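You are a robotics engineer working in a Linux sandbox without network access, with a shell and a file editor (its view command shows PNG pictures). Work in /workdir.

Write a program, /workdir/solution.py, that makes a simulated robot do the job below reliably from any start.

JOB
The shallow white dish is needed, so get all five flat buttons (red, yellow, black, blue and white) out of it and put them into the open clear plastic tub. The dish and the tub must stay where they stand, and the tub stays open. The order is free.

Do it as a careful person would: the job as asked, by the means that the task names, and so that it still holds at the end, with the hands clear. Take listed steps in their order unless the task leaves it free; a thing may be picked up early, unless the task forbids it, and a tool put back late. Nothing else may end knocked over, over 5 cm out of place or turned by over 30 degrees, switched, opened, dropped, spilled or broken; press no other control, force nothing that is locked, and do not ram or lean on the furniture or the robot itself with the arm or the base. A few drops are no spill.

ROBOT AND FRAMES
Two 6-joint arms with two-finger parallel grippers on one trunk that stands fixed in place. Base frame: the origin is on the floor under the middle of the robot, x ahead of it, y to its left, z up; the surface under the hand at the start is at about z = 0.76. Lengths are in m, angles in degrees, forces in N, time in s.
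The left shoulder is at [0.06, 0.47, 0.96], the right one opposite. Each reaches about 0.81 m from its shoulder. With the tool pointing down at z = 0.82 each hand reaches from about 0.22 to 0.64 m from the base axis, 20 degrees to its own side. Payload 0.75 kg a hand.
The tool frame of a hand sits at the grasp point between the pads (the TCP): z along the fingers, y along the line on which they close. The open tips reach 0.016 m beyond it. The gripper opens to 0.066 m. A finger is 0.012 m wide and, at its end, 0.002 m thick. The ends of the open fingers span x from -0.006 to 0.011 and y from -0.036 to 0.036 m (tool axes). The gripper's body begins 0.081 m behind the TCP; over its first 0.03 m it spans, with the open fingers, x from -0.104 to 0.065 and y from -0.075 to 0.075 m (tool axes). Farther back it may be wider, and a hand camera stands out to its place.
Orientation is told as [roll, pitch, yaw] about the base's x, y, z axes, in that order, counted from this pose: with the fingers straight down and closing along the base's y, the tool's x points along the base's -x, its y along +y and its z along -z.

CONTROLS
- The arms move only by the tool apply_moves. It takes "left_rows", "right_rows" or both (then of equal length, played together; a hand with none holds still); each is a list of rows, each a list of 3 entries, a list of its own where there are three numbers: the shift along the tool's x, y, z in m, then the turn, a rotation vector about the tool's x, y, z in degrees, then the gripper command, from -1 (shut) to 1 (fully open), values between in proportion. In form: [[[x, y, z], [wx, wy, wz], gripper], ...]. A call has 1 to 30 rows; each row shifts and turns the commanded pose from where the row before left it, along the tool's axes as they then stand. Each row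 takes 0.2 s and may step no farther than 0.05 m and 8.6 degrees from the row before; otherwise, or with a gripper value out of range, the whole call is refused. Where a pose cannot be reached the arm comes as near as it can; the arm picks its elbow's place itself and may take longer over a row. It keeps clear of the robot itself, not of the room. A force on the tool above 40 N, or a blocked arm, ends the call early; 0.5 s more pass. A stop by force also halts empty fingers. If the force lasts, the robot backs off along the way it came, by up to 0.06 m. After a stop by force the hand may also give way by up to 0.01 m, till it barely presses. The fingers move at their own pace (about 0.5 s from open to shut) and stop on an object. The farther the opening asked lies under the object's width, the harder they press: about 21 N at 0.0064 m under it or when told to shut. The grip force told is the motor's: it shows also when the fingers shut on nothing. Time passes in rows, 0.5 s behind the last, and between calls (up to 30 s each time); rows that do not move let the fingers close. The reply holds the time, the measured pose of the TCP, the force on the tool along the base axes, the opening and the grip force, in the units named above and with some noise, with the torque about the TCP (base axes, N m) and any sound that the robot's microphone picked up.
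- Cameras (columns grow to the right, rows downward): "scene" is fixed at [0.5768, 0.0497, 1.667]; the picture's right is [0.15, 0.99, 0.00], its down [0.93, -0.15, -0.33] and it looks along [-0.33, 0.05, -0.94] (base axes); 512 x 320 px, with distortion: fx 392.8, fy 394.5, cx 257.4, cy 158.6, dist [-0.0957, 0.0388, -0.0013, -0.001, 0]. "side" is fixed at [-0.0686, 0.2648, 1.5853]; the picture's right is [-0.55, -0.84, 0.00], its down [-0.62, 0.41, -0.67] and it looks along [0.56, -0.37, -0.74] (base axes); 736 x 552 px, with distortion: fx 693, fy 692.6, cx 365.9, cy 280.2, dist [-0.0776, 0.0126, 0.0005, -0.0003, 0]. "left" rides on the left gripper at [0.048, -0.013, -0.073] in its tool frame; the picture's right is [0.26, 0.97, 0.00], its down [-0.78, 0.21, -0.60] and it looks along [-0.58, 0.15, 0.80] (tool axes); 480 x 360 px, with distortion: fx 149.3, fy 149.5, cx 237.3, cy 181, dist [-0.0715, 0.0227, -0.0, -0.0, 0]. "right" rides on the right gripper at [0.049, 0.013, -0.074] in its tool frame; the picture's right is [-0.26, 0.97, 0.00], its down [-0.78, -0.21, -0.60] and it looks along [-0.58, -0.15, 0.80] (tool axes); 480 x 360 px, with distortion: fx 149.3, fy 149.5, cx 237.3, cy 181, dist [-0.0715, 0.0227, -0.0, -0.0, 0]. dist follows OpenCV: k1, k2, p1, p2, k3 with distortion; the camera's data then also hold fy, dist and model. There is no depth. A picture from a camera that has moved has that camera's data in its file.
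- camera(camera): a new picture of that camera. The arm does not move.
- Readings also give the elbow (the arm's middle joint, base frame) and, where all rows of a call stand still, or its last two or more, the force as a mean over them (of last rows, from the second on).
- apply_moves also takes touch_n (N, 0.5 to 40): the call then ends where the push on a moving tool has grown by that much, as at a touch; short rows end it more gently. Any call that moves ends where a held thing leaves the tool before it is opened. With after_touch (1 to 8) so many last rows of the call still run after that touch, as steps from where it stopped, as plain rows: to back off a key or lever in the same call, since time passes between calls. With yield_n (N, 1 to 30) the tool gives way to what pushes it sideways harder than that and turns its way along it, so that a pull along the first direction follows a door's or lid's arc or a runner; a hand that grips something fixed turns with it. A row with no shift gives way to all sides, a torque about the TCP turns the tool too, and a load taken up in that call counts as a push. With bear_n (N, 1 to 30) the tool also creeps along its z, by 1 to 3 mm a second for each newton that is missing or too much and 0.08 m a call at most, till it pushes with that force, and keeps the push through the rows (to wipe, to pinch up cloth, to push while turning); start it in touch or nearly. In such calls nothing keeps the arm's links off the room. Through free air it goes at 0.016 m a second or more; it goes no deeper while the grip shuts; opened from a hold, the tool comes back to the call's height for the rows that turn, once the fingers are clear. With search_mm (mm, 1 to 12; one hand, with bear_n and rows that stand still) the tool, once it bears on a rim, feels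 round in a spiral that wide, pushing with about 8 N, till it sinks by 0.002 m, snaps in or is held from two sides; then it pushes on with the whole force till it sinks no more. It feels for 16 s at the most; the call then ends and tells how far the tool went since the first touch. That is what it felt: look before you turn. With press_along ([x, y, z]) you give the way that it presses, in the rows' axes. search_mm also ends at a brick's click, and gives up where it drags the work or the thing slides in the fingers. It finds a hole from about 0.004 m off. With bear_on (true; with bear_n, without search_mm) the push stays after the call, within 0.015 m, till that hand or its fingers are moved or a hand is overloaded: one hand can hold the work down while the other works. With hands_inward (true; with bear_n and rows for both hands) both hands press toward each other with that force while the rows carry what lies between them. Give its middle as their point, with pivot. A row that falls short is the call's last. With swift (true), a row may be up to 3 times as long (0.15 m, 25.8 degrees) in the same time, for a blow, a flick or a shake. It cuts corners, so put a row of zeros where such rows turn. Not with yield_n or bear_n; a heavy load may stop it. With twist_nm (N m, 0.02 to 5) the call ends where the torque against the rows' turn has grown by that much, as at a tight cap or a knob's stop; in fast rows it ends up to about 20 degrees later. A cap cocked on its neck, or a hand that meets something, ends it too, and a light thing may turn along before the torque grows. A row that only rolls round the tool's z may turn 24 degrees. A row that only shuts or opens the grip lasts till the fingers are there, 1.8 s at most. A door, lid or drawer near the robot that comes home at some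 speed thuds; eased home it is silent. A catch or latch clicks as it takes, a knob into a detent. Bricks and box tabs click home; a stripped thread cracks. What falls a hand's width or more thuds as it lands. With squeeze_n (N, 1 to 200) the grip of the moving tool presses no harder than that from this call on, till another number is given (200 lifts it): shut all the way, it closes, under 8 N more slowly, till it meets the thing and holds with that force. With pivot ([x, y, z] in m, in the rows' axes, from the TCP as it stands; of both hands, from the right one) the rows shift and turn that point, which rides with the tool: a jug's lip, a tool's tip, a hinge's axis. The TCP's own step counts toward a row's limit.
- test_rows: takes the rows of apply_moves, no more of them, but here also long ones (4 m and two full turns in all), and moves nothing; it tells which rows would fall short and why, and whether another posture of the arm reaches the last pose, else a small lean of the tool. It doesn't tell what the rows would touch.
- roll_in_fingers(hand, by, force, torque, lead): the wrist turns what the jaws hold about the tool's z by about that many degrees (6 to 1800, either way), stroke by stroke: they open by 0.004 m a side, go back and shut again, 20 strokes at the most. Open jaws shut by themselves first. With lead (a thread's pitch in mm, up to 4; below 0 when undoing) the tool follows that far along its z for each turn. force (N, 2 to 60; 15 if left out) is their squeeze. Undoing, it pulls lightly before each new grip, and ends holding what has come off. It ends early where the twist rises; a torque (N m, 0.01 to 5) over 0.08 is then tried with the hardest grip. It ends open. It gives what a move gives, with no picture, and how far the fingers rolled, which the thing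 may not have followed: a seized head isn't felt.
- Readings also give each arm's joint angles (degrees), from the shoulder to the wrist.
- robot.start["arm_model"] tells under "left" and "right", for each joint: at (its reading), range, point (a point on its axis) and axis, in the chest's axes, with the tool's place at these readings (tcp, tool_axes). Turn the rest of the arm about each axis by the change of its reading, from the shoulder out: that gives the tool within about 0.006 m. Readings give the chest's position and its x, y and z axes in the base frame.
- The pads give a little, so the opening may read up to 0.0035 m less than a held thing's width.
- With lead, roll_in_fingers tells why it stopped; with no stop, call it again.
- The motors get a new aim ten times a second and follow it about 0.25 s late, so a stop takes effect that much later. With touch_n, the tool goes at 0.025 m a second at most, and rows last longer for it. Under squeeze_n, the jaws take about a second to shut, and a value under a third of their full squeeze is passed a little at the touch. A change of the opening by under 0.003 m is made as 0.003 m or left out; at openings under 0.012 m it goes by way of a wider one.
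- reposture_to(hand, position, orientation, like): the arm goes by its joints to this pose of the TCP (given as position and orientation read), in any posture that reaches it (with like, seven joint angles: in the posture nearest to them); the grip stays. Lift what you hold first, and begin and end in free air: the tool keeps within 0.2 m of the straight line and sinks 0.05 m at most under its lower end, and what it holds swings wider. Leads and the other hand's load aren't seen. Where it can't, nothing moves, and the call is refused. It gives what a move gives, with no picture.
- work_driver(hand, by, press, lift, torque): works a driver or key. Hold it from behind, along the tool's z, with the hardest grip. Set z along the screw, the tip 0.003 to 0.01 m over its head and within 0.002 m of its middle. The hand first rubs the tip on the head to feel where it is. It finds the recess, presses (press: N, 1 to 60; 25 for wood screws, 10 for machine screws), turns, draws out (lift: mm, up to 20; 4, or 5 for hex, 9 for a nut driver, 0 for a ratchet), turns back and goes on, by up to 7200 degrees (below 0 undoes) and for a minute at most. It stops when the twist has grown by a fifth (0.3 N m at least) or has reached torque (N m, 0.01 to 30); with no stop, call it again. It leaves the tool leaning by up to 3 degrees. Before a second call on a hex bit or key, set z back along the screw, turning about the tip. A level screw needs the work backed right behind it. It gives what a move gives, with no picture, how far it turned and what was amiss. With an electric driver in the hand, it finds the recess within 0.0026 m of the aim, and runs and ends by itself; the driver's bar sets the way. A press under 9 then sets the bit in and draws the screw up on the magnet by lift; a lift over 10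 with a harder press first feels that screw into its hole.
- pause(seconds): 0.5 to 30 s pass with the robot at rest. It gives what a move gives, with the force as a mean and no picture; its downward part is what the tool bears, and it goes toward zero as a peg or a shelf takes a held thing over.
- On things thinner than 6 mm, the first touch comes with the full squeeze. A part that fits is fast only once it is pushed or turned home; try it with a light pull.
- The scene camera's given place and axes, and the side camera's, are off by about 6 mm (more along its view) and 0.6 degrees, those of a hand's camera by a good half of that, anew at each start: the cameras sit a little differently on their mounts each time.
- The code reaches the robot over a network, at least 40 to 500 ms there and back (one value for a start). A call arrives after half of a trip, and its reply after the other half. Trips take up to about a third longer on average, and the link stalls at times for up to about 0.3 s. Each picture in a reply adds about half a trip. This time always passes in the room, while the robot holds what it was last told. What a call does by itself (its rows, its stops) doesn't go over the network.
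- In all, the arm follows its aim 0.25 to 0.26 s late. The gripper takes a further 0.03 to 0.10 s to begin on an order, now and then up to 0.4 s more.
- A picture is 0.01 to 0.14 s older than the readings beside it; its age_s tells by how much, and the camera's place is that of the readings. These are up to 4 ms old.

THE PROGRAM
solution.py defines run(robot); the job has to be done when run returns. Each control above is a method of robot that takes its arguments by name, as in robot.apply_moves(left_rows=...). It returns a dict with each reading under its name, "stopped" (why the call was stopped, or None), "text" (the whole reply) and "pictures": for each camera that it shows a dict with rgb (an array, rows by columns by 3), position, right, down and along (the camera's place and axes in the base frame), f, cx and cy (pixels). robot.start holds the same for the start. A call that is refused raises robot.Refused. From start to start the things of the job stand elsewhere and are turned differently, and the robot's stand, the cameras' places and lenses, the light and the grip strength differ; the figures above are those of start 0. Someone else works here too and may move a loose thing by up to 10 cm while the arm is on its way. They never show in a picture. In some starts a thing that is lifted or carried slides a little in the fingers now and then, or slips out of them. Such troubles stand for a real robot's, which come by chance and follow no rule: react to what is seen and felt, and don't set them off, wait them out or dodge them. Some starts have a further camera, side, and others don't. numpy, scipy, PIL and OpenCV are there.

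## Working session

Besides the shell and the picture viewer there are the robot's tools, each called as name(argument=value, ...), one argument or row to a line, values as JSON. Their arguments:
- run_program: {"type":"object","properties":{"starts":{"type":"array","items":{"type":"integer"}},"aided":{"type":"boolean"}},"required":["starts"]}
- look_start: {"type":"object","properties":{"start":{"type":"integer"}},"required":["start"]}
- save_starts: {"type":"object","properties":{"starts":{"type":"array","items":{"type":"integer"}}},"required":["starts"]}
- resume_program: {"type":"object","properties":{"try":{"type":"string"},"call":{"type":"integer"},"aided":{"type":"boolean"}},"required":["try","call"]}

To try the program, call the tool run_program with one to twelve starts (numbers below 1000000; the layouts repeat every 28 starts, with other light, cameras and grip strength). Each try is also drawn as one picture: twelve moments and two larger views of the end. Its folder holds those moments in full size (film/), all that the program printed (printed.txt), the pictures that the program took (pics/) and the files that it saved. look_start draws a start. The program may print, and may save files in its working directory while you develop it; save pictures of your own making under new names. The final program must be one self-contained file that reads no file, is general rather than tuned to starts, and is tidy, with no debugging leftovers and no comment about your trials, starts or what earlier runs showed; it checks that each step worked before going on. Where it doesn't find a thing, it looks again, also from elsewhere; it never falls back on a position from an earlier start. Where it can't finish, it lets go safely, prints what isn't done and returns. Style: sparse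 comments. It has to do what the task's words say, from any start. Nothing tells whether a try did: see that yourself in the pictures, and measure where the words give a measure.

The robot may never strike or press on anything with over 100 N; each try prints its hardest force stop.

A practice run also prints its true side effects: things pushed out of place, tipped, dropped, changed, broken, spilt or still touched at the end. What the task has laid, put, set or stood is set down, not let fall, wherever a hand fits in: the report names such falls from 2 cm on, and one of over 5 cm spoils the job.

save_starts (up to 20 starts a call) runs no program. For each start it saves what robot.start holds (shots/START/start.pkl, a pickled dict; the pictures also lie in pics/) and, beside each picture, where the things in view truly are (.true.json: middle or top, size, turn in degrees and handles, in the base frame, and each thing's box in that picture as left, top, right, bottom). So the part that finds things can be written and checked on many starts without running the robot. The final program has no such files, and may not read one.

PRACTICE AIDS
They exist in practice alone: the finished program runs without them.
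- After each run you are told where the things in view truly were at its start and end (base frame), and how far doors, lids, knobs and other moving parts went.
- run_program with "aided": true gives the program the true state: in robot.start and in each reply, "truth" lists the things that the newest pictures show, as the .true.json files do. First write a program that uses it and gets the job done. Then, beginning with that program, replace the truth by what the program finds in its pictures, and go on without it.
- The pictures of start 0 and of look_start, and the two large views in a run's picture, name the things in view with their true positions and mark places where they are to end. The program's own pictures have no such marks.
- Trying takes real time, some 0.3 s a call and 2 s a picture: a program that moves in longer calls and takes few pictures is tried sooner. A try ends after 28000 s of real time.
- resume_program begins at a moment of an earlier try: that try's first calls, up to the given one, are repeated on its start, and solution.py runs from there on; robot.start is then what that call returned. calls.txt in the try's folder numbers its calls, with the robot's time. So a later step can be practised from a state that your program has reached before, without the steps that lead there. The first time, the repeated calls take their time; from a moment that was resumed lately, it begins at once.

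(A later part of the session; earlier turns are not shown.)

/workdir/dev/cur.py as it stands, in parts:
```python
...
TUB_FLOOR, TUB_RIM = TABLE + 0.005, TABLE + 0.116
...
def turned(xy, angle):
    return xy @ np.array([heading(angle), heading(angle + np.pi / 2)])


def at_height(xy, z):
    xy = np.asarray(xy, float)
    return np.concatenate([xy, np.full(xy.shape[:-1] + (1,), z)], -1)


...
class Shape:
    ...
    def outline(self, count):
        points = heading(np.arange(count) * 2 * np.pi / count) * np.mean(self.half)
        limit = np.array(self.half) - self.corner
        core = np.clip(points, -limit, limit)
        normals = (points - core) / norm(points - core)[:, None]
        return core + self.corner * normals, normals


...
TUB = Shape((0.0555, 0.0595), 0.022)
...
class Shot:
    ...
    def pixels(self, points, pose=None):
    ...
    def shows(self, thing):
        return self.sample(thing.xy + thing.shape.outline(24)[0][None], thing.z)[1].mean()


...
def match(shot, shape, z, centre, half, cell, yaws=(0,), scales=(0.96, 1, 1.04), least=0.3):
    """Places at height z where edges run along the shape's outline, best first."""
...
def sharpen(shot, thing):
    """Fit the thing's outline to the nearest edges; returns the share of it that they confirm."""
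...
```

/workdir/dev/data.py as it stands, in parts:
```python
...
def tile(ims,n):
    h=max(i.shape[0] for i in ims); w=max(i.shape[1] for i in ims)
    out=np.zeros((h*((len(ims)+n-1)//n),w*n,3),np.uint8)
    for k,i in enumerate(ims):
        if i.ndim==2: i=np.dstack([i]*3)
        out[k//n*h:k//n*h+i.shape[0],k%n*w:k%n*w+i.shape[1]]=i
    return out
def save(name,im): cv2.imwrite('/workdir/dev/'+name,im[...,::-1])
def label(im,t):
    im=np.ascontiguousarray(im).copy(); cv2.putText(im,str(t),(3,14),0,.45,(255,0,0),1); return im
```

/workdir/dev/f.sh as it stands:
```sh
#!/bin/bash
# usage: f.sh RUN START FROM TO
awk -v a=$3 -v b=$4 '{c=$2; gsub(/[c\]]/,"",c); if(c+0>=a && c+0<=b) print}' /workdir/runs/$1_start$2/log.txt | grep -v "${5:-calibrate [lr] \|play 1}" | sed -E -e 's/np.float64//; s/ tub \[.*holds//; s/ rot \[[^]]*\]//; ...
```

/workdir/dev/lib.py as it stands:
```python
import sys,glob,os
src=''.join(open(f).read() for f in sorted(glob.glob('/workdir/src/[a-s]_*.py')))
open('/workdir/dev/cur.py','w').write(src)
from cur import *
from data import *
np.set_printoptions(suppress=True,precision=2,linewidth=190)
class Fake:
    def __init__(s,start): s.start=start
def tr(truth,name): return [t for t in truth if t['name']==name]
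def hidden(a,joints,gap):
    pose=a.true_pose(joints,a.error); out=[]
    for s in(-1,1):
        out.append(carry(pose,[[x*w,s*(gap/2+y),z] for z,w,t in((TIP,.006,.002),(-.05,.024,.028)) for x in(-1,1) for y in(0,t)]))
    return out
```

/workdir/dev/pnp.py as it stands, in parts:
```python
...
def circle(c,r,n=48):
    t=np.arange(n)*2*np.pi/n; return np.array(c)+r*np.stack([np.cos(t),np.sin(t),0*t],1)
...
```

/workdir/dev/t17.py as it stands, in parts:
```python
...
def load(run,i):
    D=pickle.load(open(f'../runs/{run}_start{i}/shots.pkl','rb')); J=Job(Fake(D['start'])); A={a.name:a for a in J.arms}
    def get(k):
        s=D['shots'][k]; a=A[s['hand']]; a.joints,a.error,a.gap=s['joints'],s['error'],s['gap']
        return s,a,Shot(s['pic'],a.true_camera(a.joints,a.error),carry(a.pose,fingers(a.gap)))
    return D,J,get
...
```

View /workdir/dev/v.png

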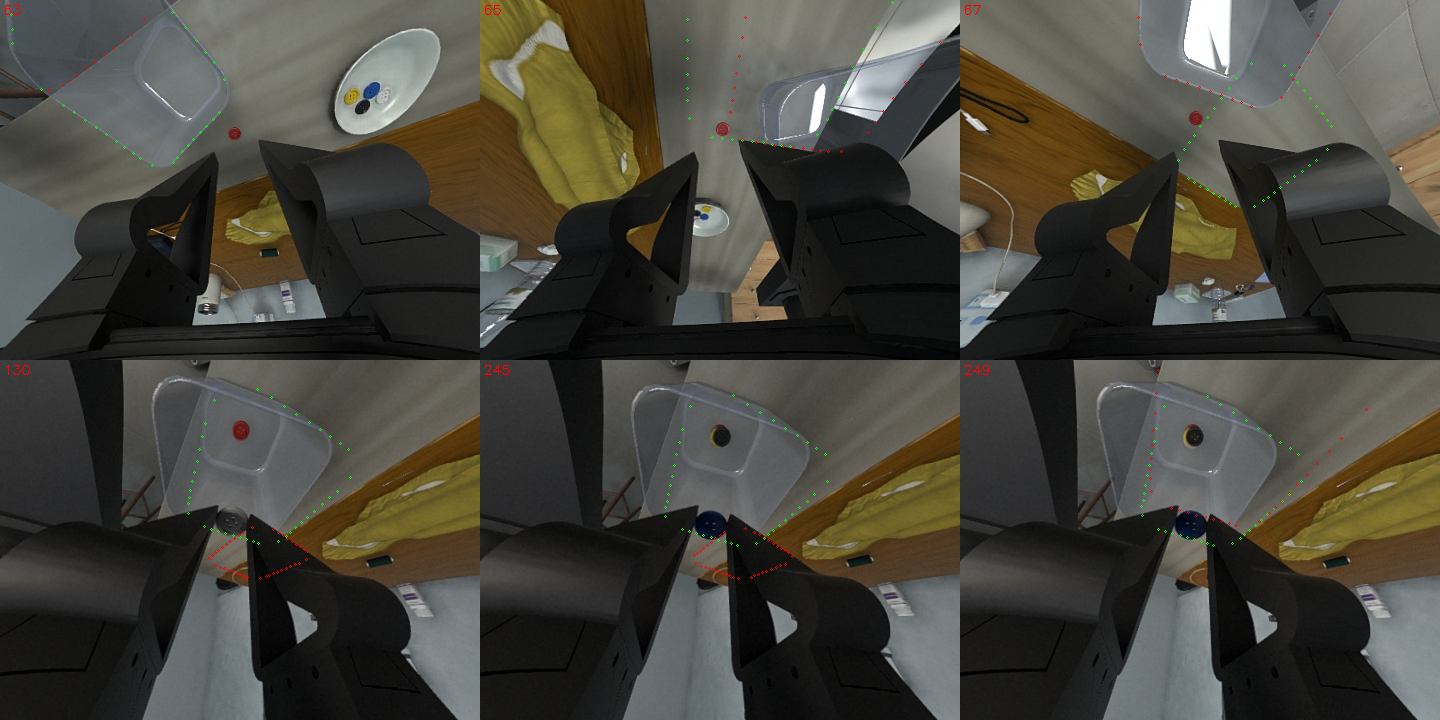

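```bash
cd /workdir/dev; cat > a.py <<'E'
from t17 import *
import time
D,J,get=load('014',13); ims=[]
for k,s in enumerate(D['shots']):
    if s['n'] in(55,245,249,130,265,69,82):
        s,a,shot=get(k); im=s['pic']['rgb'].copy(); msg=[]; t0=time.time()
        for t in match(shot, TUB, TUB_RIM, np.array([.2934,-.1058]), .12, 0.002, np.radians(np.arange(0, 180, 5)), (.9,.95,1,1.05,1.1), 0.3)[:1]:
            m,sc=t.score,t.scale; c=sharpen(shot,t); msg+=[np.round(t.xy*1000),round(m,2),sc,round(c,2),round(t.scale,3),round(float(shot.shows(t)),2),np.degrees(t.yaw).round()]
            for p in shot.pixels(at_height(t.xy+t.scale*turned(TUB.outline(40)[0],t.yaw),t.z)): cv2.circle(im,tuple(np.int32(p)),1,(0,255,0))
        print(k,s['n'],*msg,round(time.time()-t0,1),np.r_[np.degrees(s['error'][:6]),s['error'][6:12]*1000].round(1)); ims.append(label(im,s['n']))
save('v.png',tile(ims[:6],3))
E
python a.py; ./f.sh 014 13 26 52 'shot' | cut -c1-140
```

```text
10 55 [ 290. -105.] 0.53 1 0.73 0.989 0.75 109.0 1.2 [ 0.  -0.1  0.2  0.8  1.3  2.  -7.  -4.1  1.1 -0.5  4.4  3. ]
15 69 [ 303. -106.] 0.63 0.95 0.68 0.954 0.75 108.0 1.2 [0. 0. 0. 0. 0. 0. 0. 0. 0. 0. 0. 0.]
20 82 [ 333. -195.] 0.63 0.95 0.62 0.938 0.67 -2.0 1.2 [0. 0. 0. 0. 0. 0. 0. 0. 0. 0. 0. 0.]
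30 130 [ 313. -101.] 0.56 1 0.67 0.993 0.79 10.0 1.1 [ 0.  -0.   0.1  0.9  1.6  1.6 -5.7 -4.3  1.5 -0.7  4.3  4.4]
57 245 [ 291. -108.] 0.55 1.05 0.74 1.048 0.79 18.0 1.1 [ 0.  -0.   0.1  1.   1.5  1.7 -5.7 -4.1  1.5 -0.5  4.2  4.6]
58 249 [ 316. -100.] 0.57 1 0.65 0.998 0.83 10.0 1.1 [ 0.  -0.   0.1  1.   1.5  1.7 -5.7 -4.1  1.5 -0.5  4.2  4.6]
62 265 [ 293. -111.] 0.55 1 0.77 1.029 0.79 19.0 1.1 [ 0.  -0.   0.1  1.   1.5  1.7 -5.7 -4.1  1.5 -0.5  4.2  4.6]
[38 c26] play 1 z [399.8, 167.4, 778.0]
[38 c27] play 1 z [400.0, 167.3, 777.8]
[39 c28] play 1 z [400.2, 167.3, 777.7]
[40 c29] play 1 z [400.3, 167.2, 777.7]
[40 c29] touch_down ==== True lean 0 gap 28 at [0.4, 1.2, -2.3]
[41 c30] grip l gap 20.0 at [400.9, 168.0, 777.4] 33.3 
[43 c31] move l to [400.9, 168.0, 825.0] yaw -52 lean 0 err [1.5, -2.0, -0.9] gap 0.0 ==== FAIL stopped in row 6 (left hand): the held thing
[45 c32] grip l gap 28.1 at [402.5, 165.9, 824.0] 0.2 
[46 c33] move l to [402.5, 165.9, 825.0] yaw -52 lean 0 err [-1.0, -2.7, 3.4] gap 28.1  
[46 c33] pick ==== left ('blue',) -> False False
[49 c34] move l to [280.0, 400.0, 1000.0] yaw 0 lean 0 err [-0.5, 2.0, -0.2] gap 28.1  
[49 c35] ==== TRUE button dish [428.0, 148.0, 772.0] -90.0 0
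[49 c35] survey True dish [413.3, 142.3] tub [293.4, -105.9] 0.64
[54 c36] move l to [393.3, 136.9, 927.0] yaw -75 lean 0 err [-0.6, -2.0, 4.4] gap 28.1  
[54 c37] look white[426.6, 161.2]0.70 blue[411.6, 141.1]0.90 yellow[409.6, 116.7]0.95 red[390.8, 135.6]0.95 black[432.2, 133.1]0.97
[58 c38] move l to [390.8, 135.6, 825.0] yaw -8 lean 0 err [1.1, 0.3, -0.8] gap 28.1  
[58 c39] calibrate l n24 j [0.0, 0.1, 0.2, 0.8, 1.3, 2.0] s [-6.3, -4.6, -0.6, -0.6, 4.4, 0.1] [-0.2, -0.4, -0.1] rms 0.49
[58 c39] look blue[412.5, 141.4]0.83 black[432.1, 133.3]0.87 red[390.7, 135.6]0.97
[60 c40] move l to [390.7, 135.6, 793.0] yaw -8 lean 0 err [2.3, -0.3, -1.1] gap 28.1  
[60 c41] calibrate l n26 j [0.0, 0.1, 0.2, 0.8, 1.4, 2.1] s [-6.1, -4.8, -0.8, -0.8, 4.5, 0.2] [-0.2, -0.4, -0.1] rms 0.48
[60 c41] look blue[413.2, 141.0]0.76 black[432.4, 132.9]0.84 red[390.7, 135.5]0.94
[62 c42] move l to [390.7, 135.5, 789.0] yaw -8 lean 0 err [-0.4, 0.3, 0.1] gap 28.1  
[63 c43] move l to [390.3, 135.8, 784.5] yaw -8 lean 0 err [-0.8, 0.7, -0.8] gap 28.1  
[64 c44] play 1 z [389.2, 136.6, 781.8]
[65 c45] play 1 z [388.7, 137.0, 781.0]
[65 c46] play 1 z [388.5, 137.2, 780.1]
[66 c47] play 1 z [388.0, 137.4, 778.4]
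[67 c48] play 1 z [387.6, 138.1, 776.2]
[68 c49] play 1 z [387.7, 137.9, 776.2]
[68 c50] play 1 z [387.8, 137.8, 776.1]
[69 c51] play 1 z [387.8, 137.7, 776.1]
[69 c51] touch_down ==== True lean 0 gap 28 at [-2.9, 2.2, -3.9]
[70 c52] grip l gap 18.9 at [387.1, 137.6, 776.5] 33.3 
```

View /workdir/dev/v.png

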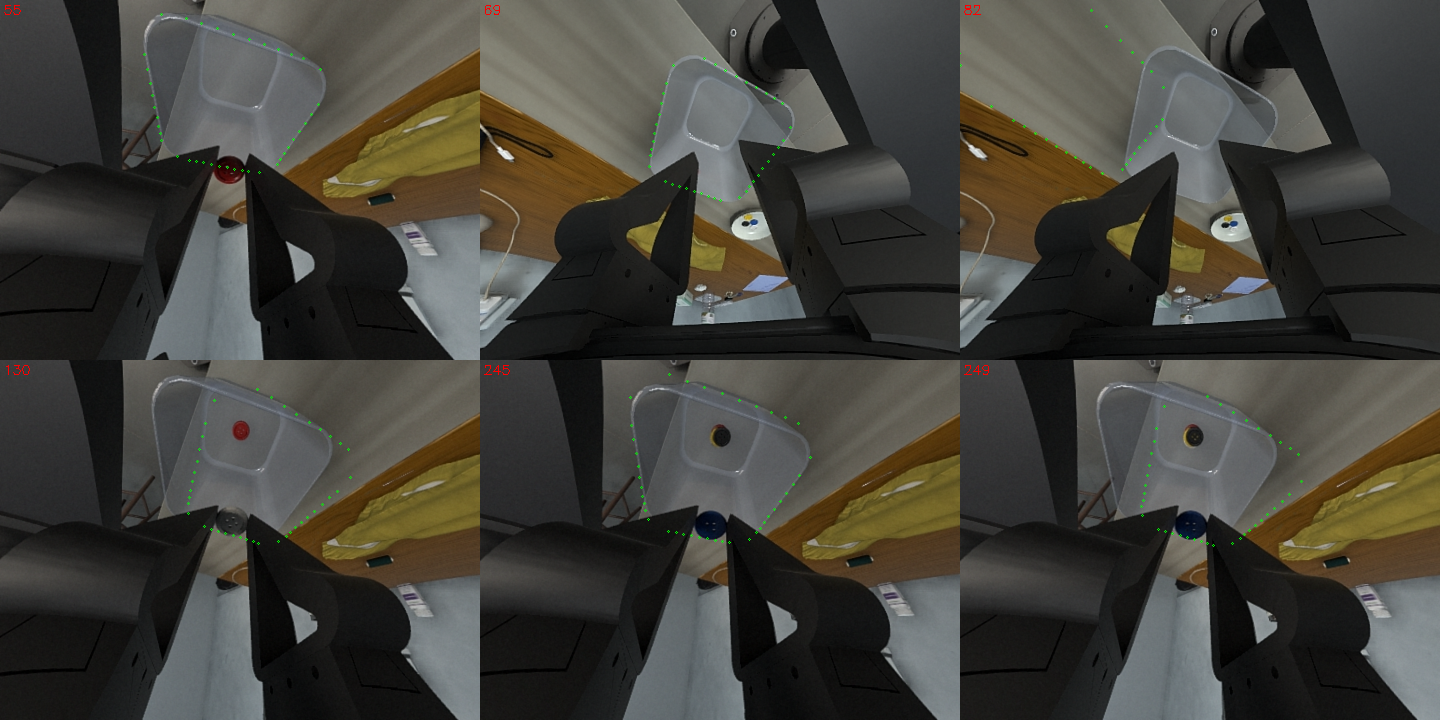

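```bash
cd /workdir; wc -l src/*.py; cat src/a_base.py; cat src/b_see.py
```

```text
   98 src/a_base.py
  235 src/b_see.py
  101 src/c_body.py
  234 src/d_arm.py
  337 src/e_job.py
   43 src/t_collect.py
   55 src/t_debug.py
   38 src/t_fric.py
 1141 total
"""Move the five buttons from the shallow dish into the clear tub, one at a time."""

from dataclasses import dataclass
from itertools import chain

import cv2
import numpy as np
from scipy import ndimage
from scipy.optimize import least_squares

COLOURS = ("red", "yellow", "black", "blue", "white")
TABLE = 0.76
BUTTON_RADIUS, BUTTON_HEIGHT = 0.0102, 0.004
DISH_RADIUS, DISH_FLAT, DISH_FLOOR, DISH_RIM = 0.058, 0.042, TABLE + 0.004, TABLE + 0.022
TUB_FLOOR, TUB_RIM = TABLE + 0.005, TABLE + 0.116

TIP, WRIST, FULL_GAP, SNUG = 0.016, 0.2, 0.066, 0.0245
REACH, ROLL_LIMIT = 0.587, np.radians(160)
# Heights of the TCP that clear the tub and the dish, and heights of the two close looks over a grasp.
TRAVEL, SKIM, HOVER, LOW = TUB_RIM + TIP + 0.035, DISH_RIM + TIP + 0.027, 0.045, 0.013
GOOD_FALL, WORST_FALL = 0.04, 0.045
WORKSPACE = np.array([0.4, 0.0]), (0.25, 0.42)
SWEEP = [np.array([x, y]) for y in (-0.3, -0.15, 0, 0.15, 0.3) for x in (0.32, 0.46)]
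# A joint trails its aim by its friction; the shoulder also sags with the arm's stretch.
FRICTION, SAG = np.radians([0.16, 1.15, 0.4, 0.12, 0.2, 0.2]), np.array([0, 0.052, 0, 0, 0, 0])
# Joint offsets, shift of the arm, shift and turn of the camera on its mount.
ERROR_SPREAD = np.r_[np.radians([0.5, 0.5, 0.5, 2.5, 2.5, 2.5]), 1e-4, 1e-4, 0.004, [0.0035] * 3, np.radians([0.4] * 3)]
TOOL_DOWN = np.diag([-1.0, 1.0, -1.0])


def norm(v):
    return np.linalg.norm(v, axis=-1)


def wrap(angle):
    return (angle + np.pi) % (2 * np.pi) - np.pi


def rotation(vector):
    return cv2.Rodrigues(np.array(vector, float))[0]


def turn_of(matrix):
    return cv2.Rodrigues(np.ascontiguousarray(matrix))[0].ravel()


def frame(axes, position):
    pose = np.eye(4)
    pose[:3, :3], pose[:3, 3] = axes, position
    return pose


def carry(pose, points):
    return np.asarray(points) @ pose[:3, :3].T + pose[:3, 3]


def heading(angle):
    return np.stack([np.cos(angle), np.sin(angle)], -1)


def turned(xy, angle):
    return xy @ np.array([heading(angle), heading(angle + np.pi / 2)])


def at_height(xy, z):
    xy = np.asarray(xy, float)
    return np.concatenate([xy, np.full(xy.shape[:-1] + (1,), z)], -1)


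def on_level(origin, ray, z):
    return origin[..., :2] + ray[..., :2] * ((z - origin[..., 2]) / ray[..., 2])[..., None]


def tool_pose(position, yaw, lean=(0.0, 0.0)):
    """Fingers down, turned by yaw, then leaned by a horizontal rotation vector."""
    return frame(rotation([*lean, 0]) @ rotation([0, 0, yaw]) @ TOOL_DOWN, position)


def yaw_and_lean(pose):
    axis = np.cross([0, 0, -1], pose[:3, 2])
    lean = axis / max(norm(axis), 1e-9) * np.arccos(np.clip(-pose[2, 2], -1, 1))
    level = rotation(-lean) @ pose[:3, :3] @ TOOL_DOWN
    return np.arctan2(level[1, 0], level[0, 0]), lean[:2]


def shifted(pose, shift):
    return frame(pose[:3, :3], pose[:3, 3] + shift)


def at_level(pose, z):
    return frame(pose[:3, :3], at_height(pose[:2, 3], z))


def camera_pose(picture):
    u, _, v = np.linalg.svd(np.array([picture[k] for k in ("right", "down", "along")]).T)
    return frame(u @ v, picture["position"])



@dataclass(frozen=True)
class Shape:
    """A level outline: a rectangle with rounded corners, or a circle."""

    half: tuple
    corner: float

    def distance(self, points):
        beyond = np.abs(points) - (np.array(self.half) - self.corner)
        return norm(np.maximum(beyond, 0)) + np.minimum(beyond.max(-1), 0) - self.corner

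    def outline(self, count):
        points = heading(np.arange(count) * 2 * np.pi / count) * np.mean(self.half)
        limit = np.array(self.half) - self.corner
        core = np.clip(points, -limit, limit)
        normals = (points - core) / norm(points - core)[:, None]
        return core + self.corner * normals, normals


BUTTON = Shape((BUTTON_RADIUS, BUTTON_RADIUS), BUTTON_RADIUS)
DISH = Shape((DISH_RADIUS, DISH_RADIUS), DISH_RADIUS)
TUB = Shape((0.0555, 0.0595), 0.022)


@dataclass
class Thing:
    shape: Shape
    xy: np.ndarray
    z: float
    yaw: float = 0.0
    score: float = 0.0
    scale: float = 1.0
    colour: str = ""
    sighting: tuple = ()

    @property
    def point(self):
        return at_height(self.xy, self.z)

    def distance(self, points):
        """How far the points lie outside the outline, seen from above."""
        return self.shape.distance(turned(np.asarray(points)[..., :2] - self.xy, -self.yaw))


class Shot:
    """A picture, the place it was taken from and the part of it that the fingers leave free."""

    def __init__(self, picture, pose, hidden=()):
        self.pose = pose
        self.lens = np.array([picture["f"], picture.get("fy", picture["f"])])
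        self.middle = np.array([picture["cx"], picture["cy"]])
        self.dist = picture.get("dist", [0] * 5)
        self.tones = cv2.GaussianBlur(np.float32(picture["rgb"]), (0, 0), 0.5) + 10
        hues = np.log(self.tones[::4, ::4].reshape(-1, 3))
        hues -= hues.mean(1, keepdims=True)
        self.cast = np.median(hues[norm(hues) <= np.percentile(norm(hues), 50)], 0)
        self.free = np.zeros(self.tones.shape[:2], np.float32)
        self.free[3:-3, 3:-3] = 1
        for corners in hidden:
            cv2.fillConvexPoly(self.free, cv2.convexHull(self.pixels(corners).round().astype(np.int32)), 0)

    def pixels(self, points, pose=None):
        local = carry(np.linalg.inv(self.pose if pose is None else pose), points)
        x, y = np.moveaxis(local[..., :2] / np.maximum(local[..., 2:], 0.2 * norm(local)[..., None]), -1, 0)
        k1, k2, p1, p2, k3 = self.dist
        r = x * x + y * y
        bulge = 1 + r * (k1 + r * (k2 + r * k3))
        bent = np.stack([x * bulge + 2 * p1 * x * y + p2 * (r + 2 * x * x),
                         y * bulge + 2 * p2 * x * y + p1 * (r + 2 * y * y)], -1)
        return bent * self.lens + self.middle

    def grain(self, point):
        """The size of a pixel on a level surface at that point."""
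        (a, b), (c, d) = self.pixels(point + 0.001 * np.eye(3)[:2]) - self.pixels(point)
        return 0.001 / max(np.sqrt(abs(a * d - b * c)), 1e-3)

    def sample(self, xy, z):
        pixels = np.float32(self.pixels(at_height(xy, z)))
        tones = cv2.remap(self.tones, pixels, None, cv2.INTER_CUBIC, borderMode=cv2.BORDER_REPLICATE)
        return np.log(np.maximum(tones, 5)), cv2.remap(self.free, pixels, None, cv2.INTER_NEAREST)

    def tone(self, thing, scales):
        """The median tone on scaled copies of the thing's outline."""
        points = turned(thing.shape.outline(40)[0], thing.yaw)
        tones, free = self.sample(thing.xy + np.array(scales)[:, None, None] * points, thing.z)
        return np.median(tones[free >= free.max()], 0) - self.cast

    def shows(self, thing):
        return self.sample(thing.xy + thing.shape.outline(24)[0][None], thing.z)[1].mean()


def grid(centre, half, cell):
    steps = [np.arange(-n, n + 1) * cell for n in np.int32(np.broadcast_to(half, 2) / cell)]
    return np.stack(np.meshgrid(*steps, indexing="ij"), -1) + centre


def peaks(score, apart, least):
    found = np.argwhere((score == ndimage.maximum_filter(score, int(apart) | 1)) & (score > least))
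    return sorted(found, key=lambda index: -score[tuple(index)])


def match(shot, shape, z, centre, half, cell, yaws=(0,), scales=(0.96, 1, 1.04), least=0.3):
    """Places at height z where edges run along the shape's outline, best first."""
    extent = 1.3 * max(shape.half) + 3 * cell
    places = grid(centre, np.add(half, extent), cell)
    tones, free = shot.sample(places, z)
    along, across = np.gradient(cv2.GaussianBlur(tones, (0, 0), 0.7), axis=(0, 1))
    weight = free / ((along ** 2 + across ** 2).sum(-1) + 3 * (0.005 * min(1, cell / 0.001)) ** 2)
    cosine, sine = (along ** 2 - across ** 2).sum(-1) * weight, (2 * along * across).sum(-1) * weight
    trials, scores = [(yaw, scale) for yaw in yaws for scale in scales], []
    for yaw, scale in trials:
        distance = shape.distance(turned(grid(0, extent, cell), -yaw) / scale)
        angle = 2 * np.arctan2(*np.gradient(distance)[::-1])
        band = np.exp(-0.5 * (distance / (0.8 * cell)) ** 2)
        band /= band.sum()
        agreement, seen = (cv2.filter2D(cosine, -1, band * np.cos(angle)) + cv2.filter2D(sine, -1, band * np.sin(angle)),
                           cv2.filter2D(free, -1, band))
        scores.append(agreement / np.maximum(seen, 0.7))
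    best, which = np.max(scores, 0), np.argmax(scores, 0)
    return [Thing(shape, places[i, j], z, trials[which[i, j]][0], float(best[i, j]), trials[which[i, j]][1])
            for i, j in peaks(best, 1.2 * shape.half[0] / cell, least) if (np.abs(places[i, j] - centre) <= half).all()]


def sharpen(shot, thing):
    """Fit the thing's outline to the nearest edges; returns the share of it that they confirm."""
    grain = shot.grain(thing.point)
    points, normals = thing.shape.outline(96 if thing.shape != BUTTON else 32)
    size = np.mean(thing.shape.half)
    for width in (3.0, 2.0, 1.5):
        arms, out = turned(points, thing.yaw), turned(normals, thing.yaw)
        span = max(width * grain, 0.02 * width * size)
        offsets = np.linspace(-span, span, 25)
        tones, free = shot.sample((thing.xy + thing.scale * arms)[:, None] + offsets[:, None] * out[:, None], thing.z)
        strength = norm(np.gradient(ndimage.gaussian_filter1d(np.exp(tones), 1, axis=1), axis=1))
        edges = offsets[(strength * np.exp(-0.7 * (offsets / span) ** 2)).argmax(1)]
        effect = np.c_[out, arms[:, 0] * out[:, 1] - arms[:, 1] * out[:, 0], (arms * out).sum(1)]
        miss, seen, tolerance = edges, free.min(1), max(0.5 * grain, 0.012 * size)
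        for _ in range(5):
            weighed = effect.T * seen / (1 + (miss / tolerance) ** 2)
            change = np.linalg.solve(weighed @ effect + np.diag([0.1, 0.1, size ** 2, size ** 2]), weighed @ edges)
            miss = edges - effect @ change
        thing.xy, thing.yaw, thing.scale = thing.xy + change[:2], thing.yaw + change[2], thing.scale + change[3]
    return float(np.mean(seen * (np.abs(miss) < 1.5 * tolerance)))


def pale_rims(shot, z, centre, half, others):
    """Places ringed by a bright ridge, as a white button's rim shows on a white ground."""
    cell = 0.0007
    places = grid(centre, np.add(half, 0.016), cell)
    tones, free = shot.sample(places, z)
    grey, free = tones.mean(-1), cv2.erode(free, np.ones((5, 5)))
    for other in others:
        free[other.distance(places) < 0.002] = 0
    around = cv2.GaussianBlur(grey * free, (0, 0), 2.5) / (cv2.GaussianBlur(free, (0, 0), 2.5) + 1e-6)
    detail = free * np.tanh((grey - around) / 0.06)
    radius = norm(grid(0, 0.013, cell))
    inner, rim, outer = (np.exp(-((radius - ring) / 0.0014) ** 2) for ring in (0.0064, 0.0088, 0.0111))
    ridge = rim - 0.6 * outer - 0.35 * inner
    energy = cv2.filter2D(detail ** 2 + 0.15 ** 2, -1, np.float32((radius > 0.005) & (radius < 0.0125)))
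    score = cv2.filter2D(detail, -1, ridge) / np.sqrt(energy * (ridge ** 2).sum())
    found = []
    for i, j in peaks(score, 0.012 / cell, 0.44):
        if norm(places[i, j] - centre) <= half:
            near = np.s_[i - 3:i + 4, j - 3:j + 4]
            weight = np.maximum(score[near] - 0.6 * score[i, j], 0).ravel()
            middle = np.average(places[near].reshape(-1, 2), 0, weight)
            found.append(Thing(BUTTON, middle, z, score=float(score[i, j]), colour="white"))
    return found


def find_dish(shot, centre, half):
    for dish in match(shot, DISH, DISH_RIM, centre, half, 0.002, least=0.7)[:3]:
        confirmed, inside = sharpen(shot, dish), shot.tone(dish, (0.7, 0.8, 0.9))
        if confirmed > 0.55 and np.ptp(inside) < 0.3 and inside.mean() > shot.tone(dish, (1.1, 1.2)).mean() + 0.1:
            return dish
    return None


def find_tub(shot, centre, half, dish):
    found = []
    for tub in match(shot, TUB, TUB_RIM, centre, half, 0.002, np.radians(np.arange(0, 180, 5)), (1,), 0.5)[:5]:
        confirmed = sharpen(shot, tub)
        tub.score *= confirmed / max(float(shot.shows(tub)), 0.7)
        red, green, blue = shot.tone(tub, (0.5, 0.7, 0.85)) - shot.tone(tub, (1.15, 1.3))
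        hazy = -0.02 < blue - red < 0.9 and -0.4 < green < 0.85
        if tub.score > 0.52 and abs(tub.scale - 1) < 0.08 and hazy and tub.distance(dish.xy) > 0.04:
            found.append(tub)
    return max(found, key=lambda tub: tub.score, default=None)


def ground(xy, dish):
    return DISH_FLOOR if dish.distance(xy) < -0.005 else TABLE


def colour_of(shot, button, on_white):
    red, green, blue = inside = shot.tone(button, (0.5, 0.7, 0.85))
    tints = {"red": (red - green) / 0.9 - max(green - blue, 0) / 2, "yellow": (green - blue) / 0.9, "blue": blue - red}
    if max(tints.values()) > 0.3:
        return max(tints, key=tints.get)
    lighter = inside.mean() - shot.tone(button, (1.25, 1.4)).mean()
    return "white" if lighter > (-0.25 if on_white else 0.15) else "black"


def find_buttons(shot, centre, half, dish):
    """Buttons near the centre, each at the height of what it lies on, the surest last."""
    z, eye, found = DISH_FLOOR + BUTTON_HEIGHT / 2, shot.pose[:3, 3], []
    cell = float(np.clip(0.7 * shot.grain(at_height(centre, z)), 0.001, 0.0014))
    for button in match(shot, BUTTON, z, centre, half, cell, scales=(0.92, 1, 1.08), least=0.66)[:12]:
        in_dish = ground(button.xy, dish) > TABLE
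        if sharpen(shot, button) > 0.7 and 0.82 < button.scale < 1.18:
            button.colour = colour_of(shot, button, in_dish)
            beside = dish.distance(on_level(eye, button.point - eye, DISH_RIM)) > 0.008
            if button.colour != "white" or (beside and not in_dish and button.score > 0.75):
                found.append(button)
    if norm(dish.xy - centre) < np.max(half) + DISH_RADIUS:
        found += pale_rims(shot, DISH_FLOOR + BUTTON_HEIGHT, dish.xy, DISH_FLAT + 0.002, found)
    for button in found:
        z = ground(button.xy, dish) + button.z - DISH_FLOOR
        button.xy, button.z = on_level(eye, button.point - eye, z), z
    return sorted(found, key=lambda button: button.score)


def bare_table(shot, places, dish):
    """For each place of a grid, how far the plain surface that the dish stands on runs on round it."""
    cell = norm(places[1, 0] - places[0, 0])
    tones, free = shot.sample(places, TABLE)
    slope = norm(np.concatenate(np.gradient(cv2.GaussianBlur(tones, (0, 0), 1.2), axis=(0, 1)), -1))
    round_dish = np.abs(dish.distance(places) - 0.04) < 0.025
    limit = max(3.5 * np.percentile(slope[round_dish], 35), 0.02)
    marks, _ = ndimage.label(slope > limit, np.ones((3, 3)))
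    edges = (marks > 0) & (np.bincount(marks.ravel())[marks] * cell ** 2 > 0.009 ** 2)
    room = ndimage.distance_transform_edt(~edges & (free > 0)) * cell
    labels, _ = ndimage.label(room > 0.012)
    return room * (labels == np.bincount(labels[round_dish & (labels > 0)], minlength=1).argmax()) * (labels > 0)
```

```bash
cd /workdir; cat src/e_job.py
```

```text
class Job:
    """Keeps track of the dish, the tub and the buttons, in the frame of the fixed cameras."""

    def __init__(self, robot):
        self.robot = robot
        self.arms = []
        self.arms += [Arm(robot, name, self.arms) for name in ("right", "left")]
        self.cameras = [name for name in ("scene", "side") if name in robot.start["pictures"]]
        self.dish = self.tub = self.overview = None
        self.lying, self.done, self.unfound, self.dismissed = {}, set(), set(), []
        self.failed = {(arm, colour): [] for arm in self.arms for colour in COLOURS}

    def missing(self):
        held = {arm.load.colour for arm in self.arms if arm.holds()}
        return set(COLOURS) - self.done - set(self.lying) - held

    def in_dish(self, xy):
        return ground(xy, self.dish) > TABLE

    def in_tub(self, xy):
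        return self.tub.distance(xy) < -0.012

    def park(self, working=None):
        for arm in self.arms:
            goal = tool_pose([0.28, 0.40 * arm.side, 1.0], 0)
            for _ in range(3):
                if arm is working or norm(arm.position - goal[:3, 3]) < 0.04 or arm.travel(goal):
                    break

    def view(self, arm, xy, roll=0.0):
        self.park(arm)
        pose = tool_pose(at_height(xy, TRAVEL), arm.bearing(xy) + roll)
        return arm.travel(arm.within_reach(pose), None if arm.holds() else 0.031)

    def nearest_arm(self, xy):
        return min(self.arms, key=lambda arm: norm(xy - arm.shoulder[:2]) + arm.holds())

    def fixed_shots(self):
        self.park()
        for camera in self.cameras:
            picture = self.robot.camera(camera=camera)["pictures"][camera]
            yield Shot(picture, camera_pose(picture))

    def hand_shots(self):
        for xy in SWEEP:
            arm = self.nearest_arm(xy)
            self.view(arm, xy)
            yield arm.shot()

    def survey(self):
        """Find the dish and the tub afresh."""
        dish = tub = None
        for shot in chain(self.fixed_shots(), self.hand_shots()):
            if not dish:
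                dish, self.overview = find_dish(shot, *WORKSPACE), shot
            tub = tub or (dish and find_tub(shot, *WORKSPACE, dish))
            if tub:
                self.follow(dish)
                self.tub = tub
                return True
        return False

    def follow(self, dish):
        for button in self.lying.values():
            if self.in_dish(button.xy):
                button.xy = button.xy + dish.xy - self.dish.xy
        self.dish = dish

    def look(self, arm, centre, half=0.06):
        """Note what the hand's camera shows round the centre; returns the buttons outside the tub."""
        shot, high, tub = arm.shot(), arm.position[2] > TUB_RIM, None
        if self.in_dish(centre):
            dish = high and find_dish(shot, self.dish.xy, 0.12)
            if dish:
                arm.sight(shot, dish)
                self.follow(dish)
            centre = self.dish.xy
        elif high and self.tub.distance(centre) < 0.03:
            tub = find_tub(shot, self.tub.xy, 0.12, self.dish)
            if tub:
                arm.sight(shot, tub)
                self.tub = tub
        seen, matches = {}, len(arm.matches)
        for colour, button in {b.colour: b for b in find_buttons(shot, centre, half, self.dish)}.items():
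            before = self.lying.get(colour)
            if self.in_tub(button.xy):
                if tub and not (before and self.in_dish(before.xy)):
                    self.done.add(colour)
                    self.lying.pop(colour, None)
            elif self.in_dish(button.xy) or colour in self.missing() or (before and before.distance(button.xy) < 0.06):
                self.lying[colour] = seen[colour] = button
                if shot.shows(button) > 0.95:
                    arm.sight(shot, button)
                    if before and before.sighting[:1] == (arm,):
                        arm.compare(before.sighting, button.sighting)
        if arm.anchor and len(arm.matches) > matches:
            self.refit(arm)
        return seen

    def refit(self, arm):
        arm.calibrate()
        for thing in (self.dish, *self.lying.values()):
            if thing.sighting[:1] == (arm,):
                thing.xy = arm.locate(thing.sighting, arm.error)

    def dismiss(self, colour):
        if colour in self.lying:
            self.dismissed.append(self.lying.pop(colour))

    def hints(self, shot, centre, half):
        """The buttons that a fixed camera shows outside the tub, where no hand has looked for them in vain."""
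        return {button.colour: button for button in find_buttons(shot, centre, half, self.dish)
                if not self.in_tub(button.xy) and all(old.distance(button.xy) > 0 for old in self.dismissed)}

    def search(self):
        """Look for the buttons that aren't accounted for, until one turns up."""
        missing = self.missing()
        for shot in self.fixed_shots():
            self.lying.update({c: b for c, b in self.hints(shot, *WORKSPACE).items() if c in missing})
            if self.missing() != missing:
                return
        for roll in (0, 1.4):
            for xy in (self.dish.xy, self.tub.xy, *SWEEP):
                arm = self.nearest_arm(xy)
                self.view(arm, xy, -roll * arm.side)
                self.look(arm, xy, 0.1)
                if self.missing() != missing:
                    return
        self.unfound = missing

    def calibrate(self, arm, colour, twist):
        """Look at the same things from several sides to learn how the hand and its camera truly lie."""
        xy, surveyed, views = self.lying[colour].xy, (self.dish.xy, self.tub.xy), []
        xy = self.dish.xy if self.in_dish(xy) else xy
        for roll, aside in ((twist, 0), (-1.1, 0.03), (1.1, -0.03), (twist, 0)):
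            self.view(arm, xy + aside * heading(arm.bearing(xy) + np.pi / 2), roll)
            views.append({c: button.xy for c, button in self.look(arm, xy, 0.07).items()})
            if not views[0]:
                break
        if not any(colour in seen for seen in views):
            self.dismiss(colour)
        drift = [norm(place - views[-1][c]) for c, place in views[0].items() if c in views[-1]]
        if not drift or np.median(drift) > 0.004 or len(arm.matches) < 2:
            arm.matches.clear()
            return False
        if not self.in_dish(xy):
            xy = min(surveyed, key=lambda place: norm(place - arm.shoulder[:2]))
            self.view(arm, xy)
            self.look(arm, xy)
        sightings = self.dish.sighting, self.tub.sighting
        if not self.survey():
            return False
        for sighting, place, thing in zip(sightings, surveyed, (self.dish, self.tub)):
            if sighting[:1] == (arm,) and norm(thing.xy - place) < 0.005:
                arm.anchor = sighting, thing.xy
                self.refit(arm)
                return True
        return False

    def plan(self, arm, colour):
        others = [button for button in self.lying.values() if button.colour != colour]
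        return plan_grasp(arm, self.lying[colour].xy, self.dish, self.tub, others, self.failed[arm, colour])

    def line_up(self, arm, colour):
        """Come down over the button look by look; returns the pose to grasp it in, or None."""
        height, unseen = None, 0
        for _ in range(9):
            plan = self.plan(arm, colour)
            if plan is None:
                return None
            _, pose, opening = plan
            aimed, xy = lined_up(arm.pose, pose), self.lying[colour].xy
            if height == LOW and aimed and opening == arm.opening and norm(pose[:2, 3] - arm.position[:2]) < 0.003:
                return pose
            if height is None:
                height = TRAVEL - pose[2, 3]
            else:
                height = LOW if aimed and height <= HOVER else HOVER
            if not arm.travel(shifted(pose, [0, 0, height]), opening, self.tub):
                return None
            unseen += (colour not in self.look(arm, xy)) * (1 + (height > HOVER))
            if unseen > 1:
                self.dismiss(colour)
                return None
            if height <= HOVER and self.lying[colour].distance(xy) > 0.004:
                return None
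        return None

    def pick(self, arm, colour):
        """True once the hand holds the button clear of the ground."""
        pose = self.line_up(arm, colour)
        if pose is None:
            return False
        for thing in (self.dish, *self.lying.values()):
            thing.sighting = ()
        arm.load, opening = self.lying[colour], arm.opening
        if not arm.touch_down(pose):
            arm.lift(SKIM)
            return False
        touch = arm.joints, arm.gap, ground(arm.load.xy, self.dish)
        arm.grip(0)
        if arm.holds():
            arm.lift(SKIM)
        if not arm.holds():
            arm.grip(opening)
            arm.lift(SKIM)
            return False
        del self.lying[colour]
        self.done.discard(colour)
        arm.touches.append(touch)
        arm.calibrate()
        return True

    def deliver(self, arm):
        """Let the held button go deep inside the tub and see that it has stayed there."""
        tub = None
        for _ in range(4):
            pose, fall = plan_release(arm, self.tub)
            above = arm.within_reach(at_level(pose, TRAVEL))
            if fall > WORST_FALL:
                return
            if tub and lined_up(arm.pose, above):
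                break
            tub = arm.travel(above) and arm.holds() and find_tub(arm.shot(), self.tub.xy, 0.12, self.dish)
            if not tub:
                return
            self.tub = tub
        else:
            return
        released = arm.move(above, pose, step=0.015) and arm.holds()
        place = arm.position[:2]
        if released:
            arm.grip(0.029)
        arm.lift(TRAVEL)
        if not arm.holds():
            self.look(arm, tub.xy)
            if released and self.tub is not tub and self.in_tub(place):
                self.done.add(arm.load.colour)

    def handover_spot(self):
        """A bare spot of the table that both hands reach well, or None."""
        places = grid(np.array([0.33, 0.0]), (0.16, 0.2), 0.002)
        room = np.min([bare_table(self.overview, places, self.dish),
                       *(thing.distance(places) for thing in (self.dish, *self.lying.values()))], 0)
        stretch = np.max([norm(places - arm.shoulder[:2]) for arm in self.arms], 0)
        score = (2 + np.minimum(room / 0.05, 1) + np.minimum(self.tub.distance(places) / 0.11, 1)
                 - 8 * np.maximum(stretch - REACH + 0.015, 0) - 0.5 * stretch)
        score[(room < 0.022) | (self.tub.distance(places) < 0.045)] = 0
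        spots = []
        for i, j in peaks(score, 15, 0)[:5]:
            plans = [plan_grasp(arm, places[i, j], self.dish, self.tub, self.lying.values()) for arm in self.arms]
            if all(plans):
                spots.append((score[i, j] + min(plan[0] for plan in plans), places[i, j]))
        return max(spots, key=lambda spot: spot[0])[1] if spots else None

    def set_down(self, arm, xy):
        plan = None if xy is None else plan_grasp(arm, xy, self.dish, self.tub, self.lying.values())
        if plan is None or not arm.travel(shifted(plan[1], [0, 0, LOW]), tub=self.tub):
            return
        if arm.holds() and arm.touch_down(plan[1]) and arm.holds():
            arm.grip(0.03)
        arm.lift(SKIM)
        if not arm.holds():
            self.look(arm, xy)

    def delivers(self, arm):
        falls = {each: plan_release(each, self.tub)[1] for each in self.arms}
        return falls[arm] <= max(GOOD_FALL, min(falls.values()))

    def choose(self):
        """The arm and the button to go on with; buttons on the table come first."""
        scores = {}
        for arm in self.arms:
            direct = self.delivers(arm)
            for colour, button in self.lying.items():
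                plan = self.plan(arm, colour)
                if plan:
                    bonus = direct * (0.25 if self.in_dish(button.xy) else 2)
                    scores[arm, colour] = plan[0] + bonus - 0.4 * len(self.failed[arm, colour])
        return max(scores, key=scores.get, default=None)

    def step(self):
        """Take one button one stage further; False when there is nothing left to try."""
        arm = next((arm for arm in self.arms if arm.holds()), None)
        if arm is None:
            if not self.lying and not self.missing():
                self.lying = {c: b for c, b in self.hints(self.overview, self.dish.xy, DISH_FLAT).items()
                              if b.score > 0.75}
            missing = self.missing()
            if missing and (not self.lying or missing != self.unfound):
                self.search()
            choice = self.choose()
            if choice is None:
                return self.missing() != missing
            arm, colour = choice
            failed = self.failed[arm, colour]
            self.park(arm)
            ready = arm.anchor or self.calibrate(arm, colour, 0.5 * np.sin(2 * len(failed)))
            if not (ready and colour in self.lying and self.pick(arm, colour)):
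                failed.append(yaw_and_lean(arm.pose)[0])
                return True
            for each in self.arms:
                self.failed[each, colour].clear()
        self.park(arm)
        if self.delivers(arm):
            self.deliver(arm)
        else:
            self.set_down(arm, self.handover_spot())
        return True

    def finish(self):
        for arm in self.arms:
            if arm.holds():
                self.park(arm)
                self.set_down(arm, arm.load.xy)
            if arm.opening == 0:
                arm.grip(0.03)
        self.park()
        left = [colour for colour in COLOURS if colour not in self.done or colour in self.lying]
        print(f"Not done: no {', '.join(left)} button confirmed in the tub." if left else "All buttons are in the tub.")

    def run(self):
        most, idle = 0, 0
        while idle < 12:
            try:
                if not (self.survey() and self.step()):
                    break
            except self.robot.Refused as refusal:
                print(f"A move was refused: {refusal}")
            most, idle = (len(self.done), 0) if len(self.done) > most else (most, idle + 1)
        self.finish()


def run(robot):
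    Job(robot).run()
```

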